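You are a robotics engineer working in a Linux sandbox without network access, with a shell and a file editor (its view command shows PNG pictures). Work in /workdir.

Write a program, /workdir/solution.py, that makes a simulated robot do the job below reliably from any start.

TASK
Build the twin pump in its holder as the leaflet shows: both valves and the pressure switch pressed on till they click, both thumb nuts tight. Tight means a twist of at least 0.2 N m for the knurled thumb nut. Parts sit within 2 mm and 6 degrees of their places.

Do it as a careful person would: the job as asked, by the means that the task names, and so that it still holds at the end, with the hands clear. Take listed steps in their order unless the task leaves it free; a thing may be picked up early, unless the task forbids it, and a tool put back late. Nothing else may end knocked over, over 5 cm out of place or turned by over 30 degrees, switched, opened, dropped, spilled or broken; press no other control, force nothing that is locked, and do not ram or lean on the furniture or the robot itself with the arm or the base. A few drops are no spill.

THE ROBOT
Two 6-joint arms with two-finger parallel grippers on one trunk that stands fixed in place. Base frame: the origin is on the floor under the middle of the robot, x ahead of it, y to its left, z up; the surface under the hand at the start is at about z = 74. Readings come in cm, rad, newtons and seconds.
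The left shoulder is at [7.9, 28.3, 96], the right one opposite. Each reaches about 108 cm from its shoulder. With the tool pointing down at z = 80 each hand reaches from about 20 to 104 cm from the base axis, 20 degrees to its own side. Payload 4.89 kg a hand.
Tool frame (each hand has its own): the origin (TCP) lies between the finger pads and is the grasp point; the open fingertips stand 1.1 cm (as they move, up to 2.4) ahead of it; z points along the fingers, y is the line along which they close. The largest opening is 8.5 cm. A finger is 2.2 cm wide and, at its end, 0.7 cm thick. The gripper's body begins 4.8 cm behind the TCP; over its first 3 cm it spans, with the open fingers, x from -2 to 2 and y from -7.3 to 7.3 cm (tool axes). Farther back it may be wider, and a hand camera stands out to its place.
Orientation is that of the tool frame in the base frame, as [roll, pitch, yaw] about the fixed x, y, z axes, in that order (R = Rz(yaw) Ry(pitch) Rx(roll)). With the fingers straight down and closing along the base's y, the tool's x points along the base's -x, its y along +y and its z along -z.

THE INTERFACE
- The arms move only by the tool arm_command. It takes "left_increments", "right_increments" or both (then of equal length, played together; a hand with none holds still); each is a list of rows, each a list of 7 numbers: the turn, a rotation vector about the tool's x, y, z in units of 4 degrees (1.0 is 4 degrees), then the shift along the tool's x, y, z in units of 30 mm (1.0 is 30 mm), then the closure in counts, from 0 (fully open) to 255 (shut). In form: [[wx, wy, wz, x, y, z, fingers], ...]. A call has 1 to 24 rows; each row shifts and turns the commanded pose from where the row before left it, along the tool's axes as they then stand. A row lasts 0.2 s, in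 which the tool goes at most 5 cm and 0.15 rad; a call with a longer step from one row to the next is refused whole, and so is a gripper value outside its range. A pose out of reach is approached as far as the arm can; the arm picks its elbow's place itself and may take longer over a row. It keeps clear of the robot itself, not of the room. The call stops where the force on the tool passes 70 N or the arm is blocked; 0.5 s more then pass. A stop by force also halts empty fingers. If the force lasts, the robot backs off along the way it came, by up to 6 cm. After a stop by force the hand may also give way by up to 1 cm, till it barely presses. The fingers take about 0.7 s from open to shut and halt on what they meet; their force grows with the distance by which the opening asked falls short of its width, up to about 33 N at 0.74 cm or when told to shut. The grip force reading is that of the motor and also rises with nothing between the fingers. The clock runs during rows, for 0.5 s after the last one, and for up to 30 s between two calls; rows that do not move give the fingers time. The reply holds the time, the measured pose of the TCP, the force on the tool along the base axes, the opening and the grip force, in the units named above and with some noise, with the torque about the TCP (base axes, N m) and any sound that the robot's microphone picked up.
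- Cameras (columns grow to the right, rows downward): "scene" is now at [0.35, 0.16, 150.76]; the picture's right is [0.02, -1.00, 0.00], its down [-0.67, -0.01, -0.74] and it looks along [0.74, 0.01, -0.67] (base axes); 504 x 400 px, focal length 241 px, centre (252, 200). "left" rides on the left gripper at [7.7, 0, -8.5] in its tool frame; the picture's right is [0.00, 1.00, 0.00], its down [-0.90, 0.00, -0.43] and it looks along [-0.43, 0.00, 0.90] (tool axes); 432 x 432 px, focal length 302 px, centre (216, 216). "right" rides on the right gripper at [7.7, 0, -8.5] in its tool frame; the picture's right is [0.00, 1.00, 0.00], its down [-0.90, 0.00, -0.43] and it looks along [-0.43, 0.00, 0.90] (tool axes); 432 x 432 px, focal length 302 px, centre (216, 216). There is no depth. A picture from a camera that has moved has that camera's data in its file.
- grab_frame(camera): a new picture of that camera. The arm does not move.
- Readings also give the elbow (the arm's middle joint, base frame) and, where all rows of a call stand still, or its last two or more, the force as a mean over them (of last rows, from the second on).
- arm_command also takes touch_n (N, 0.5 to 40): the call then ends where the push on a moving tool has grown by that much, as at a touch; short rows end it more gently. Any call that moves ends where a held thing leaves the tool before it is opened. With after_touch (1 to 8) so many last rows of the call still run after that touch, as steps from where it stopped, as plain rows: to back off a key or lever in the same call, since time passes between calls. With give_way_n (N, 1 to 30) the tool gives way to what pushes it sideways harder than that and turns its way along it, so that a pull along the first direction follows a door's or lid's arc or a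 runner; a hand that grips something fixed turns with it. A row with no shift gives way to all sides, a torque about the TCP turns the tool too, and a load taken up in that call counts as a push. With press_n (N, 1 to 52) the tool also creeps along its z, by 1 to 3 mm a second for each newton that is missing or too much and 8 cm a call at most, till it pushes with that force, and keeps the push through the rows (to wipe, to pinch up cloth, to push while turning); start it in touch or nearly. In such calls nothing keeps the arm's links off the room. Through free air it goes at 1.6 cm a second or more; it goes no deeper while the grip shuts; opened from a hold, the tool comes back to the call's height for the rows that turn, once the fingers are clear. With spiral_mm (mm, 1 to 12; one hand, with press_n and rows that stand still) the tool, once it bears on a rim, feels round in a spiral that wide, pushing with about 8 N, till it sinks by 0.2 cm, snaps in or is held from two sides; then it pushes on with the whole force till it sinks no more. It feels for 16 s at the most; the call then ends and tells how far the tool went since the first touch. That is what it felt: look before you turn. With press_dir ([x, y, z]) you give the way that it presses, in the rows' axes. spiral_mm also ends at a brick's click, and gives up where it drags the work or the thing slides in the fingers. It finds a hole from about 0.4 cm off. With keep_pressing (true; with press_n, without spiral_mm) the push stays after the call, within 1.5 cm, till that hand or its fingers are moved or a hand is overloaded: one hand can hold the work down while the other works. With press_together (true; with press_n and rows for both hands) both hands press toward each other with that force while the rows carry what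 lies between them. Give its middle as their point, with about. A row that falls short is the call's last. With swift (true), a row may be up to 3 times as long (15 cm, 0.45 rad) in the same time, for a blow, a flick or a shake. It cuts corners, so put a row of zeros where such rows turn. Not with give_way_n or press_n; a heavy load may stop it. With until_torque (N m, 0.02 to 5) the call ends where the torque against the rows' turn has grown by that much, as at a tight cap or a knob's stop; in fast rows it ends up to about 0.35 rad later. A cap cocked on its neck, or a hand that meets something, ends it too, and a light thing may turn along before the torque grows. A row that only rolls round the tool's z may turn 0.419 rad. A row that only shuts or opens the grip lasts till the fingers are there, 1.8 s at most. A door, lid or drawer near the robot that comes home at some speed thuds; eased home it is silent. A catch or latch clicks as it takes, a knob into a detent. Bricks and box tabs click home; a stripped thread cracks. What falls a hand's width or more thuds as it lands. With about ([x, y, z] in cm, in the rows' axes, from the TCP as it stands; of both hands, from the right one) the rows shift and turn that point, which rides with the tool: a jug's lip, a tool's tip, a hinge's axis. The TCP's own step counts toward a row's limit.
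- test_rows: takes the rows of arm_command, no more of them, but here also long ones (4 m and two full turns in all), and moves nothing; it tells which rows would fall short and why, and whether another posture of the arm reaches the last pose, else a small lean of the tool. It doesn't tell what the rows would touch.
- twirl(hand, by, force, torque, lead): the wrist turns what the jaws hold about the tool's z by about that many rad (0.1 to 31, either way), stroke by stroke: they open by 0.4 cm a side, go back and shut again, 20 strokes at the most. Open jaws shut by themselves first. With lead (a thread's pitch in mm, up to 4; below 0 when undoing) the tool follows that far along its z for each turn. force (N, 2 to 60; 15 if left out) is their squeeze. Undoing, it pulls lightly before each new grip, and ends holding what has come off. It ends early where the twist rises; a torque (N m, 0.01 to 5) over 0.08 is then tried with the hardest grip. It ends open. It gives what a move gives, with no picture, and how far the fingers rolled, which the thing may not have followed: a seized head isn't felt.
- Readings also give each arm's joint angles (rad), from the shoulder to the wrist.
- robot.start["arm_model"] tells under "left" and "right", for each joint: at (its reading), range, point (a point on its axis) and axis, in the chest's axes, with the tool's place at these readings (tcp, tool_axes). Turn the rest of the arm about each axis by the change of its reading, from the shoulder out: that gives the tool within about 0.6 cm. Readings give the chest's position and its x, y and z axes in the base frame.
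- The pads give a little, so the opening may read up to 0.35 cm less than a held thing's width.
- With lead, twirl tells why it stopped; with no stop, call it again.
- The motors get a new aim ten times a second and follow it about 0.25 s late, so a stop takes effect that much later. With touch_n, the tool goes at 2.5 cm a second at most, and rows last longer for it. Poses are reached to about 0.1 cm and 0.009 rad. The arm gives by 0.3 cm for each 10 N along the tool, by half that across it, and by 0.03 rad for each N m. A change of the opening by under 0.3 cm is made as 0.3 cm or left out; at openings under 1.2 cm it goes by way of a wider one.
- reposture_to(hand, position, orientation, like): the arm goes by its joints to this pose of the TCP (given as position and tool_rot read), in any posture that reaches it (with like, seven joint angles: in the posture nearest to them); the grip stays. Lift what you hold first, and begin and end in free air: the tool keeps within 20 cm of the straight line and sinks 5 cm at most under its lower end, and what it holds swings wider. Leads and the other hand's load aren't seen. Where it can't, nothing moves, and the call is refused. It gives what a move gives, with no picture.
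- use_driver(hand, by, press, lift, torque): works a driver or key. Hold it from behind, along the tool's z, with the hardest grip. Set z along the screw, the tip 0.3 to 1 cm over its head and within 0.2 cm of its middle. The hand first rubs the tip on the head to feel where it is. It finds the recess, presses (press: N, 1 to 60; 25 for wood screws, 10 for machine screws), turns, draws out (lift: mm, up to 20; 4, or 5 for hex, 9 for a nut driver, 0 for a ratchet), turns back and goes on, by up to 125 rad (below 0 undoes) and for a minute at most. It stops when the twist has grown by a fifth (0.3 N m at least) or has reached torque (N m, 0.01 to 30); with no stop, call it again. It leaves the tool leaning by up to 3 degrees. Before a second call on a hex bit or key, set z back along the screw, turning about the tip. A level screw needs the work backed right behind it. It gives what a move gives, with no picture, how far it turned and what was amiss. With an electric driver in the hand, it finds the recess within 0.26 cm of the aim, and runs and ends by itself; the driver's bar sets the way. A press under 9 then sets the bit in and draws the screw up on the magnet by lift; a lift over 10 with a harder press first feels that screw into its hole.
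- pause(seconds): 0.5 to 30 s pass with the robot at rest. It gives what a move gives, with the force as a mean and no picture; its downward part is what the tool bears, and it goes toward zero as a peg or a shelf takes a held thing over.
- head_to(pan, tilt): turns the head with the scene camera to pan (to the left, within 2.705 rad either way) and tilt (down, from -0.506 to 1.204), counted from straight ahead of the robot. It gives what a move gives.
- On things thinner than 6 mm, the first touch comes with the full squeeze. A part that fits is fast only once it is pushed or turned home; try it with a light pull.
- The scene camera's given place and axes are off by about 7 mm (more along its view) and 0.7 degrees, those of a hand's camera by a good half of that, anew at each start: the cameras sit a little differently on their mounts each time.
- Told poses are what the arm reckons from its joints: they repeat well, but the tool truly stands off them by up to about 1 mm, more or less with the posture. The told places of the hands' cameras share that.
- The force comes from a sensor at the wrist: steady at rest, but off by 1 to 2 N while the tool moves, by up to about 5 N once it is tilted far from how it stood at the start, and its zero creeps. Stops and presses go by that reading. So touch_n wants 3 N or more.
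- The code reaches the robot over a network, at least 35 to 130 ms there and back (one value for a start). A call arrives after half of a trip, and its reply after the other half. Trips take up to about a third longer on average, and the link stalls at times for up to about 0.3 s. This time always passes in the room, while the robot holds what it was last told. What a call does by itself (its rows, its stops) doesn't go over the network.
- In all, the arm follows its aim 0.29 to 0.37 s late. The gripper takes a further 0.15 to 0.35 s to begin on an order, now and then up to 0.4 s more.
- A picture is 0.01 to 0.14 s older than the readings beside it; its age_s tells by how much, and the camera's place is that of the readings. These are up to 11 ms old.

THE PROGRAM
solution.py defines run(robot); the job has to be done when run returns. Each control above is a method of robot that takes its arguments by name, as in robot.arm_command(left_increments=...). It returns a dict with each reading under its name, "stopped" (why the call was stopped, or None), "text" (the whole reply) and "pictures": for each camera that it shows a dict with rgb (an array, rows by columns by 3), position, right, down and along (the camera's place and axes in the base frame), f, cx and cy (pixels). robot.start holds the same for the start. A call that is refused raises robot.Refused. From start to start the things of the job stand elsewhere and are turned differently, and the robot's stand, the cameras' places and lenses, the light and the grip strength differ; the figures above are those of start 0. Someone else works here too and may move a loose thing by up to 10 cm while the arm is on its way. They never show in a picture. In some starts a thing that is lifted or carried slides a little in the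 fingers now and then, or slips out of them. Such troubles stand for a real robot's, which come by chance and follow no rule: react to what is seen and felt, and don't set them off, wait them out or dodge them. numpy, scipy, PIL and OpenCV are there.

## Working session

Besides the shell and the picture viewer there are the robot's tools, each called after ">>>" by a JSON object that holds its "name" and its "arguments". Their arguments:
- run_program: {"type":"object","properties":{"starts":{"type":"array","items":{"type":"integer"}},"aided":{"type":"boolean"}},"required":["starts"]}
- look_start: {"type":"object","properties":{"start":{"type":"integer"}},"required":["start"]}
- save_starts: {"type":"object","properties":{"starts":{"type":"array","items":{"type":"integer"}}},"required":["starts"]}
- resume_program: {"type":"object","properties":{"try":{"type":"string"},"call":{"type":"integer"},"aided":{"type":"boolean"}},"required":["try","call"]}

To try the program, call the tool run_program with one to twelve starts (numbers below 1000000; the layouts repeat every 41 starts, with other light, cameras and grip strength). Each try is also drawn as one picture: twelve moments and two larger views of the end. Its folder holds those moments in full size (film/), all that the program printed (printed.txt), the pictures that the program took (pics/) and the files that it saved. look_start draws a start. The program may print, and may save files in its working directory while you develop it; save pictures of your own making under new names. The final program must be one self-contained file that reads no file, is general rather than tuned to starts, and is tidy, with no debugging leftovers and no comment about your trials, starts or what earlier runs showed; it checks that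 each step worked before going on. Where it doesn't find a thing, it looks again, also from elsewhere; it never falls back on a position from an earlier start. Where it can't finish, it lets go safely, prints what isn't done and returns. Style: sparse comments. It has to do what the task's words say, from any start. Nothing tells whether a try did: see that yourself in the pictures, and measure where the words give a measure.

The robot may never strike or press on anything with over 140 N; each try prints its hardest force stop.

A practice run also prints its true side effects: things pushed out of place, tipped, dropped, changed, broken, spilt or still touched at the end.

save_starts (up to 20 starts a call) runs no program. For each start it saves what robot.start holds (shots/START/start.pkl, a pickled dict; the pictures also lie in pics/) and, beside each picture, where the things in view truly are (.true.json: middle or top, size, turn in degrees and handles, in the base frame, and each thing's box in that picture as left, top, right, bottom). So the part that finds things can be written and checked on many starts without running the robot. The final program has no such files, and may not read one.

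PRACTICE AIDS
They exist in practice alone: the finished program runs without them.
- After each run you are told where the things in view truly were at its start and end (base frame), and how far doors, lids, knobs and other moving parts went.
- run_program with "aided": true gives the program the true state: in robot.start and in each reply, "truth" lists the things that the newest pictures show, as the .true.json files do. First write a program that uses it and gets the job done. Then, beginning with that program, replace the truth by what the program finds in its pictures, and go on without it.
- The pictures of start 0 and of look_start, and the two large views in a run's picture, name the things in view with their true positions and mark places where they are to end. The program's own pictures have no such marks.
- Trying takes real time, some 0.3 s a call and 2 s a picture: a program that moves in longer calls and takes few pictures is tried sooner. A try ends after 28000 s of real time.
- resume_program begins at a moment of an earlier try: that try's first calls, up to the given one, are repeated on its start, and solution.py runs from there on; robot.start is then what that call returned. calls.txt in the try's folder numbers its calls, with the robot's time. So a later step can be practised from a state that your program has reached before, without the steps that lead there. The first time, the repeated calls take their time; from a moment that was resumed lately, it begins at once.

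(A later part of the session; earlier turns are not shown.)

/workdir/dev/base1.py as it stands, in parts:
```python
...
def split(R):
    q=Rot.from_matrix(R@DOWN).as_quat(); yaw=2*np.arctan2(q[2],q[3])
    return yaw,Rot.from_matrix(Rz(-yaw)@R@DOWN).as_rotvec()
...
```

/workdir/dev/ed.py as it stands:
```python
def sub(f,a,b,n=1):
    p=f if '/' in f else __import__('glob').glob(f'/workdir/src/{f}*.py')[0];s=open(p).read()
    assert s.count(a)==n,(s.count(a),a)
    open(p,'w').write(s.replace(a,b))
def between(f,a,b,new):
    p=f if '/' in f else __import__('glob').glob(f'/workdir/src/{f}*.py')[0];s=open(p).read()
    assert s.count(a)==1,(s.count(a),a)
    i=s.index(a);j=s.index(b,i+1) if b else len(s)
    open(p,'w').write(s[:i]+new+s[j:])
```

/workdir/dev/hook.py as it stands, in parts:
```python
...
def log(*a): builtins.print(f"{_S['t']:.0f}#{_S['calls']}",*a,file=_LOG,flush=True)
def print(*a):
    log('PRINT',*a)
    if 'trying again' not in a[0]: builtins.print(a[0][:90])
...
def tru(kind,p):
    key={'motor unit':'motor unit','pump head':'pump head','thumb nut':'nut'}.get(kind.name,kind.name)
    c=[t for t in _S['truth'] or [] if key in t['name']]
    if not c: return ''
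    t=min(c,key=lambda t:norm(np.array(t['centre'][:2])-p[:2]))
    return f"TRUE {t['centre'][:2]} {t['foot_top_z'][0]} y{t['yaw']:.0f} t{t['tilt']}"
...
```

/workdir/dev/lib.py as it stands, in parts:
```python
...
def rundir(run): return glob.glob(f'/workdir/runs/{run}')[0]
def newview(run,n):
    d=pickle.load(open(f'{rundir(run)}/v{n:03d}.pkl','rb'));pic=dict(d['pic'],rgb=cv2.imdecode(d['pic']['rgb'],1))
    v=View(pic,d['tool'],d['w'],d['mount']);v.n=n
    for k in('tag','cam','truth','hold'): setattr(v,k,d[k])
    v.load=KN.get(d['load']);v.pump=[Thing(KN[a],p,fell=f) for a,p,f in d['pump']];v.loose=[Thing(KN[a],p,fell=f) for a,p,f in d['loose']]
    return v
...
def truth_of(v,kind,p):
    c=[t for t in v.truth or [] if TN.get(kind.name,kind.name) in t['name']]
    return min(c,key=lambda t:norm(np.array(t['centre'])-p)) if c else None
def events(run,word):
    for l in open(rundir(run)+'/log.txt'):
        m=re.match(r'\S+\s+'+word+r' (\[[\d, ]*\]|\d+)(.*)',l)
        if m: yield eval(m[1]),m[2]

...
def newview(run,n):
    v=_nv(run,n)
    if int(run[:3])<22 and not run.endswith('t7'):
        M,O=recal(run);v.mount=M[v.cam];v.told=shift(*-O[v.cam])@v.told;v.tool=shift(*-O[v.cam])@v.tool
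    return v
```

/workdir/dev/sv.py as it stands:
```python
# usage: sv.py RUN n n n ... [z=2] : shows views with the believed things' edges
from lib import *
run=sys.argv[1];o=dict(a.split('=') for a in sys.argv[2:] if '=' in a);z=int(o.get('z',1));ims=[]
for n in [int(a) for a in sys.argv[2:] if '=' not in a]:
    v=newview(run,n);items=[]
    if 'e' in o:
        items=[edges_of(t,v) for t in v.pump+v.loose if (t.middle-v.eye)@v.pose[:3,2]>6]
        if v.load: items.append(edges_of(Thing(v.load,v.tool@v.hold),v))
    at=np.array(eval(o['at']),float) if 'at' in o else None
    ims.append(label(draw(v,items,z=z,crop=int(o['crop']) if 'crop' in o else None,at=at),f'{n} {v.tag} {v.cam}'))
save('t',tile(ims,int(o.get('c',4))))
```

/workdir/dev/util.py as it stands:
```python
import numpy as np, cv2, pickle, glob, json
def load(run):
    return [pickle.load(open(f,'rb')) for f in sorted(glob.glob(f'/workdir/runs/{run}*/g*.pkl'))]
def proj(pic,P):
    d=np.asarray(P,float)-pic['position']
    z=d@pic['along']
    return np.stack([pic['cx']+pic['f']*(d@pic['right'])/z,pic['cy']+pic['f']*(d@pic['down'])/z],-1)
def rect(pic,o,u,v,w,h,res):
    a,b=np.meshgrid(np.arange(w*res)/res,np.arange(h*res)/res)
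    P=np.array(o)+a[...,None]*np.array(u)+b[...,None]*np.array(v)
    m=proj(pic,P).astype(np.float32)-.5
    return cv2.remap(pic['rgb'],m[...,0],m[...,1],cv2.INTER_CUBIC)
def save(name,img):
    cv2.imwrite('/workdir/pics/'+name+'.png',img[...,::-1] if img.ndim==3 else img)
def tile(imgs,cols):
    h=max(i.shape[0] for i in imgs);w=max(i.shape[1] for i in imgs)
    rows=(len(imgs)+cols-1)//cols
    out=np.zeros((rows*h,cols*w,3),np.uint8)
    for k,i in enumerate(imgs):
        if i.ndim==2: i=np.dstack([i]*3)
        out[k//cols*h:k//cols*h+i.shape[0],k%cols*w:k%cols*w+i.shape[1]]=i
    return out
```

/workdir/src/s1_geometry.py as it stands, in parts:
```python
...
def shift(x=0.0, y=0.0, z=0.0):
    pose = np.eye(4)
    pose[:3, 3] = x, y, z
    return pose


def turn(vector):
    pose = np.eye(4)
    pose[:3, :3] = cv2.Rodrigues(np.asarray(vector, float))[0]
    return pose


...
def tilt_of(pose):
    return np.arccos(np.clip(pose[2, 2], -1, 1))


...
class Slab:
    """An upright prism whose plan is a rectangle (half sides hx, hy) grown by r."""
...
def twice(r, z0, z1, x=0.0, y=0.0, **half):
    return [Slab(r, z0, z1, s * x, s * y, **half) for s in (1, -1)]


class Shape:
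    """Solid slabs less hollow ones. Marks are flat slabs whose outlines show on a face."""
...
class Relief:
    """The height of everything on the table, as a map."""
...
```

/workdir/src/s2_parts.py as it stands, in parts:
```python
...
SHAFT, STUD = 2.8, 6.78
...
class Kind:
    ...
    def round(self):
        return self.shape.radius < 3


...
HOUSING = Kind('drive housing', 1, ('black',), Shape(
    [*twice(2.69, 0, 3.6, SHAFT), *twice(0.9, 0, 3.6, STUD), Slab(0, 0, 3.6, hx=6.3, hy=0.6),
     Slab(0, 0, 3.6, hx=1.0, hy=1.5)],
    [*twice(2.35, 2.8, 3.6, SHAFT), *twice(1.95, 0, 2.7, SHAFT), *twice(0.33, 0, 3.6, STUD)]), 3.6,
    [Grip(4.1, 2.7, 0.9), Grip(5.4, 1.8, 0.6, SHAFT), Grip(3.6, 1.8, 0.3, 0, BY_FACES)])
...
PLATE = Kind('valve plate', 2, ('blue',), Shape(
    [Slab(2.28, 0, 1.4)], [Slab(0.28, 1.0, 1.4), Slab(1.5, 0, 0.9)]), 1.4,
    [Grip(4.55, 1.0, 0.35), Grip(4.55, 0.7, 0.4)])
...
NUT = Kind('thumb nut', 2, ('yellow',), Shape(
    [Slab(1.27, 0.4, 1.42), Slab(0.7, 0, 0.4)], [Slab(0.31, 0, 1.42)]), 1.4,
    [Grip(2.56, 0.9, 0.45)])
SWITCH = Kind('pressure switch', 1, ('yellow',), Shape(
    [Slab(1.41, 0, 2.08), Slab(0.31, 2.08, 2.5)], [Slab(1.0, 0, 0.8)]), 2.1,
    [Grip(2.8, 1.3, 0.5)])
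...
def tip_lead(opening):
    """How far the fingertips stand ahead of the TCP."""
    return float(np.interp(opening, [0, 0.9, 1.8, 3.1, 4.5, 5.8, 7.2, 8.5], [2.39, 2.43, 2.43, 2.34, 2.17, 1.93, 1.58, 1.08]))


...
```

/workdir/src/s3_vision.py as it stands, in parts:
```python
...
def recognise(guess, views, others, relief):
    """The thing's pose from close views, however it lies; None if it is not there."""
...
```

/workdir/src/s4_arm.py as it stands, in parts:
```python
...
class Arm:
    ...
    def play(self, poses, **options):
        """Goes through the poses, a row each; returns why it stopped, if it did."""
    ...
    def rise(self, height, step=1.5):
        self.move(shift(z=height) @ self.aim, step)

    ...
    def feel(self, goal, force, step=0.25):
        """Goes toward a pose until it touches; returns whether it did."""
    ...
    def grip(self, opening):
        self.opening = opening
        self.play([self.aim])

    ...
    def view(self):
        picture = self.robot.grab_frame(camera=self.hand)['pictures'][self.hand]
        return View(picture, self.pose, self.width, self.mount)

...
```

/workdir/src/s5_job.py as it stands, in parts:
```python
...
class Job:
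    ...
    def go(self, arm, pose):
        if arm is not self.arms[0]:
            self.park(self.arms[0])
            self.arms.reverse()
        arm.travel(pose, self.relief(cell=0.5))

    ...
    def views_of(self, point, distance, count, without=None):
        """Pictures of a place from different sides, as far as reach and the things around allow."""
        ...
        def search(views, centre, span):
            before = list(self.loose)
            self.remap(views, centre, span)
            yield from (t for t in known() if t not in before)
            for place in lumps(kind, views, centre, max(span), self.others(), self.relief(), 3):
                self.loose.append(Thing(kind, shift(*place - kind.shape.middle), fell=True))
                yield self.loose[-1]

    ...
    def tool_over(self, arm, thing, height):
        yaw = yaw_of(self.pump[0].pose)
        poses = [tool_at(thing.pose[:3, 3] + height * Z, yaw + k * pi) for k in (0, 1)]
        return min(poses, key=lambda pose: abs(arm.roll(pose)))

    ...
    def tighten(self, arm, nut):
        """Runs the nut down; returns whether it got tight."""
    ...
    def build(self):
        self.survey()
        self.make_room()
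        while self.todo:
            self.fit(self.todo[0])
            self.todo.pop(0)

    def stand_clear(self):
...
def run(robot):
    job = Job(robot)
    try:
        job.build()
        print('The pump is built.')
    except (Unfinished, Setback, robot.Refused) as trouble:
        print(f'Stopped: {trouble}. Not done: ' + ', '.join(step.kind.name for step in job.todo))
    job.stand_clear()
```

```bash
cd /workdir/dev && cat > t23.py <<'E'
# model variants over all recorded inspections
from lib import *
from multiprocessing import Pool
cv2.setNumThreads(1)
def hous(a,b,e): return Shape([*twice(a, 0, 3.6, SHAFT), *twice(e, 0, 3.6, STUD), Slab(0, 0, 3.6, hx=6.3, hy=0.6),Slab(0, 0, 3.6, hx=1.0, hy=1.5)],[*twice(b, 2.8, 3.6, SHAFT), *twice(1.95, 0, 2.7, SHAFT), *twice(0.33, 0, 3.6, STUD)])
VARS={PLATE:{'old':PLATE.shape,'new':Shape([Slab(2.25, 0, 1.4)], [Slab(0.26, 1.0, 1.4), Slab(1.5, 0, 0.9)])},
 HOUSING:{'old':HOUSING.shape,'new':hous(2.67,2.4,.88)},
 NUT:{'old':NUT.shape,'new':Shape([Slab(1.24, 0.45, 1.42), Slab(0.7, 0, 0.45)], [Slab(0.31, 0, 1.42)])},
 SWITCH:{'old':SWITCH.shape,'new':Shape([Slab(1.38, 0, 2.12), Slab(0.29, 2.12, 2.52)], [Slab(1.0, 0, 0.8)])}}
def one(run):
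  out=[];G=np.load(rundir(run)+'/ground.npy')
  for k,VAR in VARS.items():
   for ns,rest in events(run,'seen'):
    if not rest.strip().startswith(k.name) or 'None' in rest or 'TRUE' not in rest: continue
    p=np.array(re.search(r'\[(.*?)\]',rest)[1].split(),float);V=[newview(run,n) for n in ns];t=truth_of(V[-1],k,p+k.shape.middle)
    c=np.array(t['centre'])
    if norm((c-p)[:2])>1.5: continue
    g=min([x for x in V[0].loose if x.kind is k],key=lambda x:norm(x.middle-c));oth=[x for x in V[0].pump+V[0].loose if x is not g];R=Relief(oth,G);row={}
    for n,s in VAR.items():
        k.shape=s;r=recognise(g,V,oth,R)
        row[n]=[*(r.middle-c),np.degrees(tilt_of(r.pose))-t['tilt'],r.score] if r else [9,9,9,99,0]
    out.append((run,ns,c[2]>80,row,k.name))
  return out
runs=[d.split('/')[-1] for a in ('023','028') for d in sorted(glob.glob(f'/workdir/runs/{a}*'))]
R=sum(Pool(2).map(one,runs,1),[])
for k,VAR in VARS.items():
 for seat in (0,1):
  for n in VAR:
    Q=[r for r in R if r[2]==seat and r[4]==k.name]
    A=np.array([r[3][n] for r in Q]);bad=(abs(A[:,2])>.2)|(norm(A[:,:2],axis=1)>.2)|(abs(A[:,3])>4)
    print(k.name,seat,n,len(A),'bad',bad.sum(),'mean',A[~bad].mean(0).round(3),'sd',A[~bad].std(0).round(3))
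    for r,a,b in zip(Q,A,bad):
        if b: print('     ',r[0],r[1],a.round(2))
E
time python3 t23.py
```

```text
valve plate 0 old 57 bad 0 mean [-0.002 -0.029  0.     0.     0.631] sd [0.06  0.053 0.    0.    0.061]
valve plate 0 new 57 bad 1 mean [-0.004 -0.023  0.     0.     0.75 ] sd [0.053 0.048 0.    0.    0.057]
      028_start64 [159, 160] [ 0.04 -0.01 -0.05  5.34  0.77]
valve plate 1 old 42 bad 0 mean [-0.016 -0.006 -0.022  0.     0.756] sd [0.046 0.047 0.035 0.    0.049]
valve plate 1 new 42 bad 0 mean [-0.009 -0.003  0.011  0.     0.796] sd [0.046 0.048 0.036 0.    0.038]
drive housing 0 old 22 bad 0 mean [ 0.02  -0.005  0.     0.     0.67 ] sd [0.04  0.055 0.    0.    0.035]
drive housing 0 new 22 bad 0 mean [ 0.007 -0.007  0.     0.     0.743] sd [0.04  0.05  0.    0.    0.038]
drive housing 1 old 21 bad 0 mean [-0.02  -0.002  0.003  0.     0.635] sd [0.043 0.057 0.024 0.    0.035]
drive housing 1 new 21 bad 0 mean [-0.015 -0.004  0.032  0.     0.687] sd [0.039 0.056 0.022 0.    0.038]
thumb nut 0 old 54 bad 0 mean [-0.01  -0.006  0.009 -0.035  0.72 ] sd [0.046 0.054 0.004 0.258 0.03 ]
thumb nut 0 new 54 bad 0 mean [-0.001 -0.006  0.01  -0.015  0.808] sd [0.047 0.052 0.003 0.106 0.051]
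thumb nut 1 old 81 bad 1 mean [-0.005 -0.001  0.055  0.     0.715] sd [0.046 0.054 0.035 0.    0.034]
      023_start29 [244, 245] [0.03 0.12 0.03 4.73 0.65]
thumb nut 1 new 81 bad 0 mean [-0.006 -0.004  0.082  0.     0.796] sd [0.045 0.053 0.037 0.    0.055]
pressure switch 0 old 29 bad 0 mean [ 0.003 -0.03  -0.05   0.     0.783] sd [0.051 0.04  0.    0.    0.041]
pressure switch 0 new 29 bad 0 mean [-0.001 -0.027 -0.04   0.     0.853] sd [0.046 0.04  0.    0.    0.036]
pressure switch 1 old 38 bad 1 mean [-0.025 -0.006  0.02   0.     0.764] sd [0.058 0.044 0.031 0.    0.032]
      023_start19 [235, 236] [-0.16 -0.15  0.02  0.    0.75]
pressure switch 1 new 38 bad 1 mean [-0.012 -0.007  0.022  0.     0.841] sd [0.056 0.044 0.03  0.    0.03 ]
      023_start19 [235, 236] [-0.14 -0.15  0.03  0.    0.83]
real	4m27.118s
user	8m6.836s
sys	0m22.942s
```

```bash
cd /workdir/dev && python3 - <<'E'
from ed import *
sub('s2',"[Slab(2.28, 0, 1.4)], [Slab(0.28, 1.0, 1.4)","[Slab(2.25, 0, 1.4)], [Slab(0.26, 1.0, 1.4)")
sub('s2',"[*twice(2.69, 0, 3.6, SHAFT), *twice(0.9, 0, 3.6, STUD)","[*twice(2.67, 0, 3.6, SHAFT), *twice(0.88, 0, 3.6, STUD)")
sub('s2',"*twice(2.35, 2.8, 3.6, SHAFT)","*twice(2.4, 2.8, 3.6, SHAFT)")
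sub('s2',"[Slab(1.27, 0.4, 1.42), Slab(0.7, 0, 0.4)]","[Slab(1.24, 0.45, 1.42), Slab(0.7, 0, 0.45)]")
sub('s2',"[Slab(1.41, 0, 2.08), Slab(0.31, 2.08, 2.5)]","[Slab(1.38, 0, 2.12), Slab(0.29, 2.12, 2.52)]")
sub('s5',"    except (Unfinished, Setback, robot.Refused) as trouble:","    except Exception as trouble:")
E
cat > x_check.py <<'E'

def experiment(robot):
    job=Job(robot);job.build();arm=job.arms[0];log('BUILT')
    for nut in [t for t in job.pump if t.kind is NUT]:
        job.views_of(nut.middle,17,1);a=tru(NUT,nut.middle)
        r=job.tighten(arm,nut)
        job.views_of(nut.middle,17,1);builtins.print('RETIGHT',r,a,tru(NUT,nut.middle))
    job.stand_clear()
E
./mk dev/x_check.py; python3 t16.py 2>&1 | grep -v motor | cut -c1-110
```

```text
022_start7 [125, 126, 127] thumb nut (array([64.13, 14.41, 75.33]), 91, np.float64(0.53)) 1.3
022_start7 [86, 87, 88] thumb nut (array([64.11, 14.45, 75.29]), 91, np.float64(0.48)) 1.3
022_start5 [83, 84, 85] thumb nut (array([68.17, 10.74, 75.33]), 90, np.float64(0.54)) 1.2
022_start5 [169, 170] pump head (array([ 84.23, -17.09,  75.46]), 179, np.float64(0.67)) 4.6
022_start5 [165, 166, 167] pump head (array([ 84.07, -16.99,  75.53]), 179, np.float64(0.61)) 6.8
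022_start7 [213, 214] pump head (array([ 82.71, -12.75,  75.47]), 179, np.float64(0.62)) 4.3
022_start7 [209, 210, 211] pump head (array([ 82.73, -12.74,  75.45]), 179, np.float64(0.63)) 6.3
022_start5 [108, 109, 110] drive housing (array([ 59.36, -32.64,  75.8 ]), 0, np.float64(0.75)) 7.8
022_start7 [152, 153, 154] drive housing (array([ 53.2 , -13.88,  75.8 ]), 0, np.float64(0.77)) 7.5
022_start7 [74, 75, 76] umbrella valve (array([65.5 , -2.27, 74.93]), 111, np.float64(0.54)) 1.1
022_start5 [45, 46, 47] drive hub (array([63.11,  7.83, 74.91]), 121, np.float64(0.61)) 1.2
023_start23 [210, 211, 212] thumb nut (array([67.23,  7.39, 74.73]), 179, np.float64(0.76)) 1.3
026_start21 [81, 82] wobble plate (array([70.11, 19.93, 74.89]), 179, np.float64(0.72)) 0.7
026_start21 [85, 86] wobble plate (array([70.05, 19.9 , 74.86]), 179, np.float64(0.75)) 0.7
026_start21 [76, 77, 78] wobble plate (array([69.57, 19.63, 75.88]), 89, np.float64(0.56)) 1.1
025_start21 [113, 114, 115] pressure switch (array([77.09, 13.02, 75.56]), 92, np.float64(0.54)) 1.2
```

>>> {"name": "run_program", "arguments": {"starts": [25,26,28,63], "aided": true}}

```text
start 25: the program ran to its end; ended at 1550 s after 634 calls; force stops 0; side effects: none; picture: runs/029_start25/film.png
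truly, at the start (base frame, cm): twin motor unit middle [77.9, 22.3, 80.9], turned -58.0 degrees; brass drive hub middle [81.9, -10.7, 74.8], turned 79.0 degrees; hub bearing middle [64.5, -4.0, 74.4], turned 140.0 degrees; wobble plate middle [48.2, -5.3, 74.8], turned 87.0 degrees; twin pump diaphragm middle [51.6, 26.2, 74.6], turned 154.0 degrees; valve plate middle [88.0, -13.2, 74.7], turned 87.0 degrees; brass drive hub middle [56.3, -7.5, 74.8], turned -14.0 degrees; hub bearing middle [75.1, -11.1, 74.4], turned -11.0 degrees; wobble plate middle [87.4, -2.7, 74.8], turned 122.0 degrees; twin pump diaphragm middle [88.2, 6.8, 74.6], turned 152.0 degrees; valve plate middle [49.5, -34.4, 74.7], turned -102.0 degrees; drive housing middle [54.9, -18.7, 75.8], turned -141.0 degrees; head gasket middle [92.3, -33.8, 75.9], turned -94.0 degrees; twin pump head middle [70.2, -52.4, 75.6], turned -155.0 degrees; umbrella valve middle [79.8, -19.2, 74.8], turned 47.0 degrees; knurled thumb nut middle [72.6, 4.7, 74.7], turned 34.0 degrees
truly, at the end (base frame, cm): twin motor unit middle [69.5, -15.0, 81.7], turned -90.0 degrees; wobble plate middle [69.6, -17.8, 83.0], turned 105.0 degrees; twin pump diaphragm middle [69.7, -17.8, 84.4], turned 111.0 degrees; twin pump diaphragm middle [69.5, -12.2, 84.4], turned 123.0 degrees; valve plate middle [69.7, -17.8, 84.9], turned -43.0 degrees; drive housing middle [69.6, -15.0, 82.9], turned -89.0 degrees; twin pump head middle [69.5, -15.0, 86.6], turned -89.0 degrees; umbrella valve middle [69.5, -12.2, 86.0], turned 7.0 degrees; knurled thumb nut middle [69.6, -21.8, 88.0], turned 82.0 degrees; pressure switch middle [69.5, -15.0, 88.6], turned 128.0 degrees
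RETIGHT True TRUE [69.4, -8.2] 87.3 y29 t0 TRUE [69.5, -8.2] 87.3 y18 t0
RETIGHT True TRUE [69.5, -21.8] 87.3 y85 t0 TRUE [69.6, -21.8] 87.3 y82 t0

start 26: the program ran to its end; ended at 1602 s after 669 calls; force stops 0; side effects: none; picture: runs/029_start26/film.png
truly, at the start (base frame, cm): twin motor unit middle [95.2, 29.7, 80.9], turned -50.0 degrees; brass drive hub middle [57.2, 25.2, 74.8], turned 157.0 degrees; hub bearing middle [64.0, -10.0, 74.4], turned -61.0 degrees; wobble plate middle [66.8, 17.3, 74.8], turned 160.0 degrees; twin pump diaphragm middle [64.3, 29.9, 74.6], turned -76.0 degrees; valve plate middle [64.4, -16.3, 74.7], turned -16.0 degrees; brass drive hub middle [55.5, -0.8, 74.8], turned 143.0 degrees; hub bearing middle [92.9, 1.0, 74.4], turned 13.0 degrees; wobble plate middle [74.9, -13.6, 74.8], turned 167.0 degrees; twin pump diaphragm middle [62.3, 1.7, 74.6], turned 59.0 degrees; valve plate middle [76.2, 4.0, 74.7], turned 107.0 degrees; drive housing middle [66.3, -29.2, 75.8], turned -92.0 degrees; head gasket middle [89.6, -27.9, 75.9], turned -93.0 degrees; twin pump head middle [75.3, -31.6, 75.6], turned -93.0 degrees; knurled thumb nut middle [75.5, 15.2, 74.7], turned -69.0 degrees; umbrella valve middle [55.6, -32.8, 74.8], turned -153.0 degrees
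truly, at the end (base frame, cm): twin motor unit middle [69.5, -5.0, 81.7], turned -89.0 degrees; drive housing middle [69.5, -5.0, 82.9], turned 91.0 degrees; twin pump head middle [69.5, -5.0, 86.6], turned -89.0 degrees; knurled thumb nut middle [69.6, -11.8, 88.0], turned -143.0 degrees; pressure switch middle [69.5, -5.0, 88.6], turned 77.0 degrees
RETIGHT True TRUE [69.4, 1.8] 87.3 y138 t0 TRUE [69.6, 1.8] 87.3 y136 t0
RETIGHT True TRUE [69.4, -11.8] 87.3 y-140 t0 TRUE [69.6, -11.8] 87.3 y-143 t0

start 28: the program ran to its end; ended at 1612 s after 652 calls; force stops 0; side effects: none; picture: runs/029_start28/film.png
truly, at the start (base frame, cm): twin motor unit middle [91.7, 37.0, 80.9], turned -85.0 degrees; brass drive hub middle [56.8, 18.8, 74.8], turned 130.0 degrees; hub bearing middle [85.1, 1.6, 74.4], turned 86.0 degrees; wobble plate middle [82.3, 11.5, 74.8], turned 97.0 degrees; twin pump diaphragm middle [65.0, 43.8, 74.6], turned 74.0 degrees; valve plate middle [99.4, 41.2, 74.7], turned 109.0 degrees; brass drive hub middle [76.8, 36.1, 74.8], turned 43.0 degrees; hub bearing middle [62.9, 16.6, 74.4], turned 178.0 degrees; wobble plate middle [69.0, 20.1, 74.8], turned -67.0 degrees; twin pump diaphragm middle [60.8, 2.0, 74.6], turned -139.0 degrees; valve plate middle [74.8, 30.3, 74.7], turned 178.0 degrees; drive housing middle [70.8, -21.9, 75.8], turned -98.0 degrees; head gasket middle [94.3, -21.6, 75.9], turned -89.0 degrees; twin pump head middle [80.8, -16.9, 75.6], turned -88.0 degrees; umbrella valve middle [73.1, -11.0, 74.8], turned 98.0 degrees; knurled thumb nut middle [94.4, 25.1, 74.7], turned -49.0 degrees
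truly, at the end (base frame, cm): twin motor unit middle [74.5, 5.0, 81.7], turned -91.0 degrees; drive housing middle [74.5, 5.0, 82.9], turned -91.0 degrees; twin pump head middle [74.5, 5.0, 86.6], turned -91.0 degrees; knurled thumb nut middle [74.3, -1.8, 88.0], turned -116.0 degrees; pressure switch middle [74.5, 5.0, 88.6], turned -78.0 degrees
RETIGHT True TRUE [74.6, 11.7] 87.3 y167 t0 TRUE [74.7, 11.7] 87.3 y166 t0
RETIGHT True TRUE [74.3, -1.9] 87.3 y-109 t0 TRUE [74.3, -1.8] 87.3 y-116 t0

start 63: the program ran to its end; ended at 1734 s after 730 calls; force stops 0; side effects: none; picture: runs/029_start63/film.png
truly, at the start (base frame, cm): twin motor unit middle [91.4, 20.3, 80.9], turned -103.0 degrees; brass drive hub middle [59.9, -5.3, 74.8], turned 78.0 degrees; hub bearing middle [56.0, 4.9, 74.4], turned 23.0 degrees; wobble plate middle [64.9, 14.1, 74.8], turned -7.0 degrees; twin pump diaphragm middle [66.5, 23.1, 74.6], turned 5.0 degrees; valve plate middle [87.3, 0.0, 74.7], turned -113.0 degrees; wobble plate middle [51.7, 23.6, 74.8], turned 117.0 degrees; twin pump diaphragm middle [77.5, 13.6, 74.6], turned 128.0 degrees; valve plate middle [61.8, -19.8, 74.7], turned -40.0 degrees; drive housing middle [46.0, -20.1, 75.8], turned -106.0 degrees; head gasket middle [90.3, -34.2, 75.9], turned -87.0 degrees; twin pump head middle [71.1, -38.0, 75.6], turned 4.0 degrees; umbrella valve middle [80.5, -7.0, 74.8], turned 167.0 degrees; knurled thumb nut middle [74.1, -17.6, 74.7], turned -80.0 degrees; umbrella valve middle [76.4, -24.9, 74.8], turned 68.0 degrees; knurled thumb nut middle [75.5, 1.0, 74.7], turned 95.0 degrees
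truly, at the end (base frame, cm): twin motor unit middle [69.5, -5.0, 81.7], turned -89.0 degrees; drive housing middle [69.5, -5.0, 82.9], turned -89.0 degrees; head gasket middle [69.5, -5.0, 84.9], turned -89.0 degrees; twin pump head middle [69.5, -5.0, 86.6], turned 91.0 degrees; knurled thumb nut middle [69.6, -11.8, 88.0], turned -93.0 degrees; pressure switch middle [69.5, -5.0, 88.6], turned 172.0 degrees
RETIGHT True TRUE [69.4, 1.8] 87.3 y91 t0 TRUE [69.5, 1.8] 87.3 y88 t0
RETIGHT True TRUE [69.6, -11.8] 87.3 y-91 t0 TRUE [69.6, -11.8] 87.3 y-93 t0
```

```bash
cd /workdir && dev/ev 029; grep -n "rose to\|strokes" runs/029_start25/log.txt | cut -c1-260; grep -v "joint\|elbow\|chest\|head pan" runs/029_start25/texts.txt | tr '\n' ' ' | sed 's/  */ /g' | fold -w 3000 | head -c 7000
```

```text
## 029_start25 3 snaps 4 tight
344#179 SPIRAL 8 [ 69.63 -12.32 84.93] [-0.01 0. -0.46] [-0.2 0. -0.2]
## 029_start26 3 snaps 4 tight
551#285 drive housing: it is not where it was
## 029_start28 3 snaps 4 tight
301#155 bearing: it is not where it was
1522#615 SPIRAL 8 [74.57 5.1 90.81] [-0.03 0.01 -0.33] [ 0.4 0. -0.7]
## 029_start63 3 snaps 4 tight
342#181 drive hub: it is not where it was
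167:1192#537    ! right the twist at the wrist rose to the torque asked for  2.391 [69.69 -8.29 90.32] y-82.6 l[-0.6  0.2] 3.64 [-1.41 -0.41  1.39]
179:1414#573    ! right the twist at the wrist rose to the torque asked for  2.513 [ 69.45 -21.9   89.99] y-72.4 l[-0.5 -0.5] 3.6 [-0.09  0.46  1.1 ]
196:1511#619    ! right the twist at the wrist rose to the torque asked for  0.0 [69.59 -8.28 90.15] y85.5 l[ 0.2 -0.2] 3.72 [-0.55  0.6   1.49]
197:1539#628    ! right the twist at the wrist rose to the torque asked for  0.716 [ 69.58 -21.89  90.21] y104.6 l[-0.   0.3] 3.92 [0.38 0.22 1.44]
1098.0 clock: 1098.0 left_position: [45.13, 45.02, 100.09] left_tool_rot: [3.138, 0.007, 3.136] left_wrist_force: [-0.1, -0.4, 0.0] left_mean force: [-0.04, -0.38, 0.1] left_torque: [0.05, -0.02, -0.01] left_grip_width: 2.28 left_gripper_force: 0.1 right_position: [69.54, -8.24, 90.52] right_tool_rot: [-3.14, 0.003, 0.883] right_wrist_force: [-0.8, 0.3, 1.0] right_mean force: [-0.82, 0.4, 0.97] right_torque: [-0.05, -0.13, 0.01] right_grip_width: 3.8 right_gripper_force: 0.1 fingers rolled: 19.548 strokes: 7 1164.5 clock: 1164.5 left_position: [45.13, 45.02, 100.09] left_tool_rot: [3.138, 0.007, 3.136] left_wrist_force: [0.0, -0.2, 0.0] left_mean force: [-0.12, -0.35, 0.05] left_torque: [0.03, 0.0, -0.01] left_grip_width: 2.28 left_gripper_force: 0.0 right_position: [69.66, -8.25, 90.31] right_tool_rot: [-3.137, 0.002, 0.89] right_wrist_force: [-0.5, -0.2, 1.0] right_mean force: [-0.5, -0.13, 1.15] right_torque: [0.03, -0.09, 0.0] right_grip_width: 3.6 right_gripper_force: 0.1 fingers rolled: 15.708 strokes: 6 1191.6 clock: 1191.6 left_position: [45.13, 45.02, 100.09] left_tool_rot: [3.138, 0.007, 3.136] left_wrist_force: [0.0, -0.4, 0.1] left_mean force: [-0.06, -0.36, 0.04] left_torque: [0.04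, 0.01, -0.03] left_grip_width: 2.28 left_gripper_force: 0.0 right_position: [69.67, -8.21, 90.32] right_tool_rot: [-3.131, -0.003, 1.7] right_wrist_force: [-0.8, -0.3, 1.4] right_mean force: [-1.41, -0.41, 1.39] right_torque: [0.06, -0.11, 0.0] right_grip_width: 3.64 right_gripper_force: 0.1 fingers rolled: 2.391 strokes: 3 stopped: the twist at the wrist rose to the torque asked for 1320.6 clock: 1320.6 left_position: [45.12, 45.03, 100.09] left_tool_rot: [3.138, 0.007, 3.136] left_wrist_force: [0.4, -0.6, 0.0] left_mean force: [0.14, -0.52, -0.11] left_torque: [0.07, 0.07, 0.0] left_grip_width: 2.28 left_gripper_force: 0.0 right_position: [69.4, -21.86, 90.37] right_tool_rot: [3.131, 0.009, 0.543] right_wrist_force: [-0.4, 0.1, 1.2] right_mean force: [-0.64, 0.03, 1.06] right_torque: [0.01, -0.06, 0.02] right_grip_width: 3.72 right_gripper_force: 0.1 fingers rolled: 19.897 strokes: 7 1387.6 clock: 1387.6 left_position: [45.12, 45.03, 100.09] left_tool_rot: [3.138, 0.007, 3.136] left_wrist_force: [0.2, -0.2, 0.1] left_mean force: [0.23, -0.44, 0.01] left_torque: [0.02, 0.03, 0.0] left_grip_width: 2.28 left_gripper_force: 0.0 right_position: [69.46, -21.84, 90.02] right_tool_rot: [3.136, 0.007, 0.538] right_wrist_force: [-1.0, 0.2, 1.2] right_mean force: [-0.83, 0.1, 1.27] right_torque: [-0.02, -0.13, 0.02] right_grip_width: 3.72 right_gripper_force: 0.0 fingers rolled: 15.708 strokes: 6 1414.1 clock: 1414.1 left_position: [45.12, 45.03, 100.09] left_tool_rot: [3.138, 0.007, 3.136] left_wrist_force: [0.1, -0.4, -0.1] left_mean force: [0.25, -0.45, 0.01] left_torque: [0.05, 0.01, 0.0] left_grip_width: 2.28 left_gripper_force: 0.1 right_position: [69.43, -21.82, 89.99] right_tool_rot: [-3.133, 0.008, 1.878] right_wrist_force: [-0.4, 0.6, 1.2] right_mean forc
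e: [-0.09, 0.46, 1.1] right_torque: [-0.08, -0.08, 0.0] right_grip_width: 3.6 right_gripper_force: 0.0 fingers rolled: 2.513 strokes: 3 stopped: the twist at the wrist rose to the torque asked for 1510.6 clock: 1510.6 left_position: [45.12, 45.03, 100.1] left_tool_rot: [3.138, 0.007, 3.136] left_wrist_force: [0.1, -0.1, 0.3] left_mean force: [0.09, 0.05, 0.4] left_torque: [0.01, 0.01, 0.0] left_grip_width: 2.28 left_gripper_force: 0.0 right_position: [69.57, -8.2, 90.15] right_tool_rot: [3.138, 0.004, -1.65] right_wrist_force: [-0.5, 0.5, 1.6] right_mean force: [-0.55, 0.6, 1.49] right_torque: [-0.08, -0.08, 0.02] right_grip_width: 3.72 right_gripper_force: 0.1 fingers rolled: 0.0 strokes: 2 stopped: the twist at the wrist rose to the torque asked for 1539.0 clock: 1539.0 left_position: [45.12, 45.03, 100.09] left_tool_rot: [3.138, 0.007, 3.136] left_wrist_force: [0.0, -0.1, -0.2] left_mean force: [0.17, 0.01, 0.17] left_torque: [0.01, -0.02, 0.0] left_grip_width: 2.28 left_gripper_force: 0.0 right_position: [69.56, -21.81, 90.21] right_tool_rot: [-3.141, -0.005, -1.316] right_wrist_force: [0.2, -0.1, 1.6] right_mean force: [0.38, 0.22, 1.44] right_torque: [0.02, 0.0, 0.01] right_grip_width: 3.92 right_gripper_force: 0.1 fingers rolled: 0.716 strokes: 2 stopped: the twist at the wrist rose to the torque asked for 
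```

```bash
cd /workdir/dev && cp -r ../src ../bak/src029 && cat > x_check.py <<'E'

def experiment(robot):
    job=Job(robot);job.build();arm=job.arms[0];log('BUILT')
    for nut in [t for t in job.pump if t.kind is NUT]:
        rim=NUT.grips[0];grip=job.tool_over(arm,nut,rim.level-rim.depth+tip_lead(rim.width))
        arm.opening=rim.width+1.2;job.go(arm,shift(z=2.5)@grip);arm.feel(grip,8,.5);arm.view();y=lambda:tru(NUT,nut.middle).split()[-2]
        t0=_S['rep'][arm.hand+'_torque'][2];out=[y()];arm.grip(0)
        for i in range(16):
            arm.play([arm.aim@turn(radians(1.0)*Z)]*3);t=_S['rep'][arm.hand+'_torque'][2]-t0;arm.view();out.append(f'{t:.2f}{y()}')
            if abs(t)>.4: break
        builtins.print('TWIST',*out);arm.grip(rim.width+1.2);arm.rise(3)
    job.stand_clear()
E
./mk dev/x_check.py
```

```text
(no output)
```

>>> {"name": "run_program", "arguments": {"starts": [44,46,59,60], "aided": true}}

```text
start 44: the program ran to its end; ended at 1849 s after 799 calls; force stops 1, the hardest at 70 N; side effects: none; picture: runs/030_start44/film.png
truly, at the start (base frame, cm): twin motor unit middle [92.0, 21.5, 80.9], turned 90.0 degrees; brass drive hub middle [76.7, -12.3, 74.8], turned -30.0 degrees; hub bearing middle [54.3, 20.9, 74.4], turned 163.0 degrees; wobble plate middle [58.0, 5.2, 74.8], turned 89.0 degrees; twin pump diaphragm middle [61.1, 17.4, 74.6], turned -122.0 degrees; valve plate middle [71.7, 7.8, 74.7], turned 4.0 degrees; brass drive hub middle [66.1, 28.6, 74.8], turned 61.0 degrees; hub bearing middle [81.5, -1.3, 74.4], turned -60.0 degrees; wobble plate middle [75.3, 23.7, 74.8], turned -167.0 degrees; twin pump diaphragm middle [80.6, 14.0, 74.6], turned 76.0 degrees; valve plate middle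 [90.2, 2.7, 74.7], turned -74.0 degrees; drive housing middle [55.0, -26.8, 75.8], turned 66.0 degrees; head gasket middle [91.1, -29.5, 75.9], turned -88.0 degrees; twin pump head middle [73.9, -30.6, 75.6], turned -103.0 degrees; umbrella valve middle [72.1, 2.1, 75.6], turned 30.0 degrees; knurled thumb nut middle [63.5, -2.2, 74.7], turned -67.0 degrees
truly, at the end (base frame, cm): twin motor unit middle [69.5, -5.0, 81.7], turned 89.0 degrees; twin pump diaphragm middle [69.5, -7.8, 84.4], turned -163.0 degrees; valve plate middle [69.5, -2.2, 84.9], turned 9.0 degrees; twin pump diaphragm middle [69.6, -2.2, 84.4], turned 48.0 degrees; valve plate middle [69.4, -7.9, 84.9], turned -93.0 degrees; drive housing middle [69.5, -5.0, 82.9], turned 89.0 degrees; head gasket middle [69.5, -5.0, 84.9], turned -91.0 degrees; twin pump head middle [69.5, -5.0, 86.6], turned -91.0 degrees; umbrella valve middle [69.5, -2.2, 86.0], turned 58.0 degrees; knurled thumb nut middle [69.7, 1.8, 88.0], turned 13.0 degrees; umbrella valve middle [69.4, -7.9, 86.0], turned 22.0 degrees; knurled thumb nut middle [69.3, -11.8, 88.0], turned -36.0 degrees; pressure switch middle [69.5, -5.0, 88.6], turned -43.0 degrees
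TWIST y17 -0.06y17 -0.03y17 0.06y17 0.11y17 0.18y17 0.22y17 0.26y16 0.27y16 0.31y15 0.37y15 0.38y14 0.40y14 0.43y13
TWIST y-31 0.04y-31 -0.03y-31 -0.04y-31 -0.04y-31 -0.05y-31 0.02y-31 0.06y-31 0.13y-32 0.18y-32 0.22y-32 0.32y-32 0.36y-33 0.37y-33 0.33y-34 0.33y-35 0.38y-36

start 46: the program ran to its end; ended at 1661 s after 749 calls; force stops 0; side effects: none; picture: runs/030_start46/film.png
truly, at the start (base frame, cm): twin motor unit middle [77.0, 37.6, 80.9], turned -42.0 degrees; brass drive hub middle [68.4, 5.1, 74.8], turned -152.0 degrees; hub bearing middle [64.3, 26.7, 74.4], turned 155.0 degrees; wobble plate middle [93.0, 27.0, 74.8], turned -9.0 degrees; twin pump diaphragm middle [62.2, -3.7, 74.6], turned -170.0 degrees; valve plate middle [56.1, -12.8, 74.7], turned 31.0 degrees; brass drive hub middle [86.8, 4.9, 74.8], turned 52.0 degrees; hub bearing middle [92.9, 7.6, 74.4], turned -170.0 degrees; wobble plate middle [55.7, 7.8, 74.8], turned 170.0 degrees; twin pump diaphragm middle [79.3, -0.1, 74.6], turned -132.0 degrees; valve plate middle [88.5, -1.1, 74.7], turned -89.0 degrees; drive housing middle [62.7, -29.1, 75.8], turned -138.0 degrees; head gasket middle [93.0, -25.2, 75.9], turned -90.0 degrees; twin pump head middle [77.7, -28.3, 75.6], turned -103.0 degrees; umbrella valve middle [90.7, -44.3, 74.8], turned -136.0 degrees; knurled thumb nut middle [58.1, 14.8, 74.7], turned -78.0 degrees
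truly, at the end (base frame, cm): twin motor unit middle [69.5, -5.0, 81.7], turned -91.0 degrees; drive housing middle [69.5, -5.0, 82.9], turned -91.0 degrees; twin pump head middle [69.5, -5.0, 86.6], turned -91.0 degrees; knurled thumb nut middle [69.4, -11.8, 88.0], turned -141.0 degrees; pressure switch middle [69.5, -5.0, 88.6], turned -144.0 degrees
TWIST y-1 0.17y-2 0.25y-2 0.24y-2 0.24y-2 0.22y-3 0.21y-3 0.20y-3 0.16y-3 0.17y-3 0.17y-3 0.14y-3 0.10y-3 0.09y-3 0.06y-3 0.03y-3 0.01y-3
TWIST y-139 0.18y-139 0.27y-139 0.32y-140 0.26y-140 0.28y-141 0.21y-141 0.21y-141 0.25y-141 0.19y-141 0.21y-141 0.19y-142 0.15y-142 0.13y-142 0.13y-142 0.11y-142 0.12y-142

start 59: the program ran to its end; ended at 1995 s after 835 calls; force stops 0; side effects: none; picture: runs/030_start59/film.png
truly, at the start (base frame, cm): twin motor unit middle [99.9, 29.4, 80.9], turned 173.0 degrees; brass drive hub middle [79.1, -10.7, 74.8], turned -159.0 degrees; hub bearing middle [78.8, 19.3, 74.4], turned -102.0 degrees; wobble plate middle [59.3, 15.2, 74.8], turned 1.0 degrees; twin pump diaphragm middle [86.7, 13.5, 74.6], turned 145.0 degrees; valve plate middle [96.7, -0.8, 74.7], turned -26.0 degrees; brass drive hub middle [57.5, 4.9, 74.8], turned 30.0 degrees; hub bearing middle [57.4, 34.1, 74.4], turned -22.0 degrees; wobble plate middle [60.1, 24.2, 74.8], turned -22.0 degrees; twin pump diaphragm middle [79.1, 28.8, 74.6], turned 126.0 degrees; valve plate middle [97.1, 7.9, 74.7], turned -148.0 degrees; drive housing middle [60.5, -30.6, 75.8], turned 6.0 degrees; head gasket middle [95.8, -27.3, 75.9], turned -96.0 degrees; twin pump head middle [77.1, -29.0, 75.6], turned -116.0 degrees; umbrella valve middle [54.5, -13.2, 74.8], turned -104.0 degrees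; knurled thumb nut middle [69.5, -7.8, 74.7], turned -55.0 degrees
truly, at the end (base frame, cm): twin motor unit middle [74.5, -5.0, 81.7], turned 89.0 degrees; drive housing middle [74.5, -5.0, 82.9], turned 89.0 degrees; twin pump head middle [74.5, -5.0, 86.6], turned -91.0 degrees; knurled thumb nut middle [74.3, -11.8, 88.0], turned -69.0 degrees; pressure switch middle [74.5, -5.0, 88.6], turned -18.0 degrees
TWIST y-42 0.20y-42 0.20y-42 0.19y-43 0.18y-43 0.15y-43 0.12y-43 0.09y-43 0.06y-43 0.06y-43 0.04y-43 0.04y-43 0.01y-43 -0.01y-43 -0.07y-42 -0.12y-42 -0.09y-42
TWIST y-61 0.13y-62 0.28y-63 0.37y-64 0.37y-65 0.38y-66 0.40y-67 0.40y-68 0.42y-68

start 60: the program ran to its end; ended at 1641 s after 702 calls; force stops 0; side effects: none; picture: runs/030_start60/film.png
truly, at the start (base frame, cm): twin motor unit middle [84.6, 26.1, 80.9], turned -69.0 degrees; brass drive hub middle [83.9, 12.4, 74.8], turned -44.0 degrees; hub bearing middle [66.6, 9.8, 74.4], turned -156.0 degrees; wobble plate middle [94.3, 9.8, 74.8], turned 100.0 degrees; twin pump diaphragm middle [69.6, 32.7, 74.6], turned -29.0 degrees; valve plate middle [57.5, 11.4, 74.7], turned 128.0 degrees; brass drive hub middle [75.4, -10.0, 74.8], turned -92.0 degrees; hub bearing middle [64.5, 26.5, 74.4], turned -89.0 degrees; wobble plate middle [71.7, 24.9, 74.8], turned -21.0 degrees; twin pump diaphragm middle [76.9, 5.6, 74.6], turned -77.0 degrees; valve plate middle [56.4, -12.1, 74.7], turned -3.0 degrees; drive housing middle [55.8, -32.2, 75.8], turned 74.0 degrees; head gasket middle [91.6, -32.2, 75.9], turned -94.0 degrees; twin pump head middle [71.0, -29.6, 75.6], turned 62.0 degrees; umbrella valve middle [86.8, -28.8, 75.3], turned -94.0 degrees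; knurled thumb nut middle [83.2, 7.2, 74.7], turned 74.0 degrees
truly, at the end (base frame, cm): twin motor unit middle [69.5, -5.0, 81.7], turned -91.0 degrees; drive housing middle [69.5, -5.0, 82.9], turned 89.0 degrees; head gasket middle [69.5, -5.0, 84.9], turned -91.0 degrees; twin pump head middle [69.5, -5.0, 86.6], turned 89.0 degrees; knurled thumb nut middle [69.3, -11.8, 88.0], turned 24.0 degrees; knurled thumb nut middle [69.6, 1.8, 88.0], turned 142.0 degrees; pressure switch middle [69.5, -5.0, 88.6], turned -83.0 degrees
TWIST y143 0.08y143 0.07y143 0.06y143 0.04y143 0.01y143 0.01y143 -0.01y143 -0.04y143 -0.03y143 -0.11y143 -0.11y143 -0.07y143 0.04y143 0.08y143 0.13y142 0.19y142
TWIST y27 0.18y26 0.38y25 0.38y24 0.41y24
```

```bash
cd /workdir; dev/ev 030; grep -n -B14 -A22 "stopped on its way" runs/030_start44/log.txt | sed 's/  */ /g' | cut -c1-230
```

```text
## 030_start44 3 snaps 2 tight
442#213 bearing: it slipped out of the fingers
## 030_start46 3 snaps 2 tight
729#364 SPIRAL 8 [69.72 -2.5 86.66] [ 0.13 -0.24 -0.5 ] [-1.5 5.5 1.2]
## 030_start59 3 snaps 2 tight
## 030_start60 3 snaps 2 tight
1270#566 NOT SEATED [ 0.12 -0.22 0.01] y4.0 t0.0
```

```bash
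cd /workdir; grep -n "   !" runs/030_start44/log.txt | sed 's/  */ /g' | cut -c1-330; grep -n -i "70 N\|force" runs/030_start44/calls.txt | head -5 | cut -c1-300
```

```text
55:442#213 ! left stopped in row 5 (left hand): the held thing left the tool; the commanded pose is now the measured one thud [69.5 -2.11 87.06] y-89.8 l[ 0.2 -0.4] 1.52 [0.7 0.3 0.2]
154:1043#513 ! left snap [69.54 -2.23 88.25] y-90.0 l[ 0.5 -0.2] 1.2 [-3.05 2.78 26.13]
166:1126#553 ! right stopped in row 1 (right hand): the force on the tool passed its limit at 70 N (the readings are from after the stop); the commanded pose is now the measured one [ 84.1 -44.13 77.1 ] y32.4 l[ 0. -0.] 1.16 [-0.64 -0.11 2.37]
170:1140#561 ! right snap [69.68 -7.81 88.28] y89.7 l[-0.3 -0.1] 1.2 [-3.44 -1.78 17.32]
201:1481#648 ! right the twist at the wrist rose to the torque asked for 3.159 [69.6 1.81 90.34] y38.5 l[-0.1 0.4] 3.84 [-0.07 -0.39 0.1 ]
213:1704#686 ! right the twist at the wrist rose to the torque asked for 2.199 [ 69.45 -11.81 90.47] y-52.7 l[-0.2 0.5] 3.84 [ 0.01 -0.24 -0.07]
225:1775#722 ! right snap [69.64 -4.91 92.18] y90.2 l[-0.5 -0.1] 0.0 [-3.65 -2.42 21.53]
```

```bash
cd /workdir && sed -n 158,172p runs/030_start44/log.txt | sed 's/  */ /g' | cut -c1-230; sed -n 548,557p runs/030_start44/calls.txt | cut -c1-250; grep -l "passed its limit" runs/02[1-9]*/log.txt; sed -n 1,14p runs/030_start44/log.txt | sed 's/  */ /g' | cut -c1-230
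```

```text
1055#521 == umbrella valve -2.8
1062#525 seat 187 [69.6 -7.81 85.2 ] y89.8 t0.0 moved [ 0.01 -0.05 -0. ]
1078#532 seen [189, 190] umbrella valve [103.21 -32.39 74. ] y0.9 t0.0 s0.84 TRUE [103.1, -32.5] 74.0 y-35 t0
1078#532 grasp umbrella valve right c7.1 [102.63 -32.73 77.14] y30.9 l[ -0. -18.] open2.8 CROOKED
1088#537 held 192 [0.33 0. 3.18] up[-17.7 0. ] y31.3 w 1.16
1098#542 set down [ 82.69 -44.95 79.84] y30.3 l[ 0.3 -18.1]
1114#549 seen [193, 194, 195] umbrella valve fell [ 84.08 -44.03 74. ] y92.2 t0.0 s0.79 TRUE [84.0, -44.1] 74.0 y-35 t0
1114#549 grasp umbrella valve right c1.3 [ 84.08 -44.03 77.13] y32.2 l[0. 0.] open2.8 square
1126#553 ! right stopped in row 1 (right hand): the force on the tool passed its limit at 70 N (the readings are from after the stop); the commanded pose is now the measured one [ 84.1 -44.13 77.1 ] y32.4 l[ 0. -0.] 1.16 [-0.64 -0
1126#554 held 197 [-0.03 0. 3.1 ] up[0. 0.] y30.0 w 1.16
1132#557 hover 198 world [76.15 -7.83 87.26] y149.7 t0.1 TRUE [76.1, -7.9] 87.2 y22 t2
1137#560 lower ok [0.08 0. 0.13] F [-0.7 -0.1 1.6]
1140#561 ! right snap [69.68 -7.81 88.28] y89.7 l[-0.3 -0.1] 1.2 [-3.44 -1.78 17.32]
1141#562 press 20 [69.67 -7.8 88.29] [ 0. 0.04 -0.14] [-0.8 -0.5 3.4]
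1151#568 seen [199, 200] umbrella valve [69.62 -7.75 85.16] y85.0 t0.0 s0.77 TRUE [69.6, -7.8] 85.2 y22 t0
548 1114.0 s arm_command
549 1114.0 s grab_frame
550 1122.1 s arm_command
551 1122.1 s grab_frame
552 1124.3 s arm_command
553 1125.8 s arm_command
554 1125.8 s grab_frame
555 1127.6 s arm_command
556 1132.0 s arm_command
557 1132.0 s grab_frame
101#62 calibrated [69.44 -4.99 74. ] y90.2 t0.0 0.88 [ 0.06 -0.07 0.35] [ 0.37 -0.56 -0.11]
135#76 calibrated [69.55 -4.97 74. ] y90.0 t0.0 0.84 [ 0.21 0.05 -0.61] [0.47 0.04 0.04]
135#76 MAP 20 motor unit [92. 22.] 0.45; drive hub [ 77. -12.] 0.50 MISSING []
135#76 grasp pressure switch right c2.9 [60.74 -8.67 77.16] y44.7 l[0. 0.] open4.4 square
135#76 grasp thumb nut left c7.0 [62.68 -1.94 76.77] y-15.3 l[ -0. -24.] open4.2 CROOKED
135#76 grasp valve plate left c2.9 [71.78 8.18 76.81] y-93.4 l[0. 0.] open6.2 square
135#76 grasp umbrella valve left c10.2 [73.09 2.94 77.58] y-139.7 l[ -0. -18.] open2.8 CROOKED
135#76 grasp drive hub left c1.6 [ 76.73 -12.22 76.62] y-44.9 l[ 0. -0.] open3.6 square
167#80 seen [36, 37] thumb nut [63.54 -2.12 74. ] y-7.7 t0.0 s0.81 TRUE [63.5, -2.2] 74.0 y-67 t0
167#80 grasp thumb nut left c7.0 [62.77 -1.8 76.77] y-22.7 l[ -0. -24.] open4.2 CROOKED
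167#80 grasp thumb nut left c2.4 [63.54 -2.12 76.83] y-7.7 l[0. 0.] open4.2 square
176#85 held 39 [-0.07 -0. 2.8 ] up[0. 0.] y0.0 w 2.53
186#90 set down [59.83 -2.01 79.73] y-0.2 l[-0.1 0.4]
202#97 seen [40, 41, 42] thumb nut fell [59.91 -2.04 74. ] y-177.8 t0.0 s0.76 TRUE [59.9, -2.1] 74.0 y-60 t0
```

```bash
cd /workdir/dev && python3 sv.py 030_start44 195 196 197 z=1; grep -h -A1 "grasp umbrella valve.*square" ../runs/02[389]*/log.txt ../runs/030*/log.txt | grep held | awk '{print}' | sed 's/  */ /g' | grep -o "[0-9.]* *\] up\|w [0-9.]*" | paste - - | sort | uniq -c | sort -k2 | head -50
```

```text
      1 3.03] up	w 1.12
      1 3.05] up	w 1.12
      2 3.06] up	w 1.16
      3 3.07] up	w 1.15
      1 3.07] up	w 1.16
      1 3.08] up	w 1.1
      1 3.09] up	w 1.1
      1 3.09] up	w 1.12
      2 3.09] up	w 1.15
      2 3.09] up	w 1.16
      1 3.09] up	w 1.18
      1 3.1 ] up	w 1.12
      2 3.11] up	w 1.12
      1 3.11] up	w 1.15
      1 3.12] up	w 1.1
      3 3.12] up	w 1.15
      2 3.13] up	w 1.15
      1 3.13] up	w 1.16
      1 3.13] up	w 1.17
      1 3.14] up	w 1.15
      1 3.14] up	w 1.18
      1 3.15] up	w 1.12
      2 3.15] up	w 1.15
      2 3.15] up	w 1.16
      1 3.15] up	w 1.17
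      3 3.16] up	w 1.15
      2 3.16] up	w 1.16
      1 3.16] up	w 1.17
      3 3.17] up	w 1.15
      2 3.17] up	w 1.16
      1 3.18] up	w 1.11
      1 3.18] up	w 1.16
      1 3.19] up	w 1.15
      2 3.2 ] up	w 1.16
      1 3.21] up	w 1.11
      1 3.22] up	w 1.15
      1 3.23] up	w 1.17
      1 3.24] up	w 1.15
      1 3.28] up	w 1.11
      1 3.28] up	w 1.18
      1 3.34] up	w 1.15
      1 3.38] up	w 1.15
      1 3.39] up	w 1.16
```

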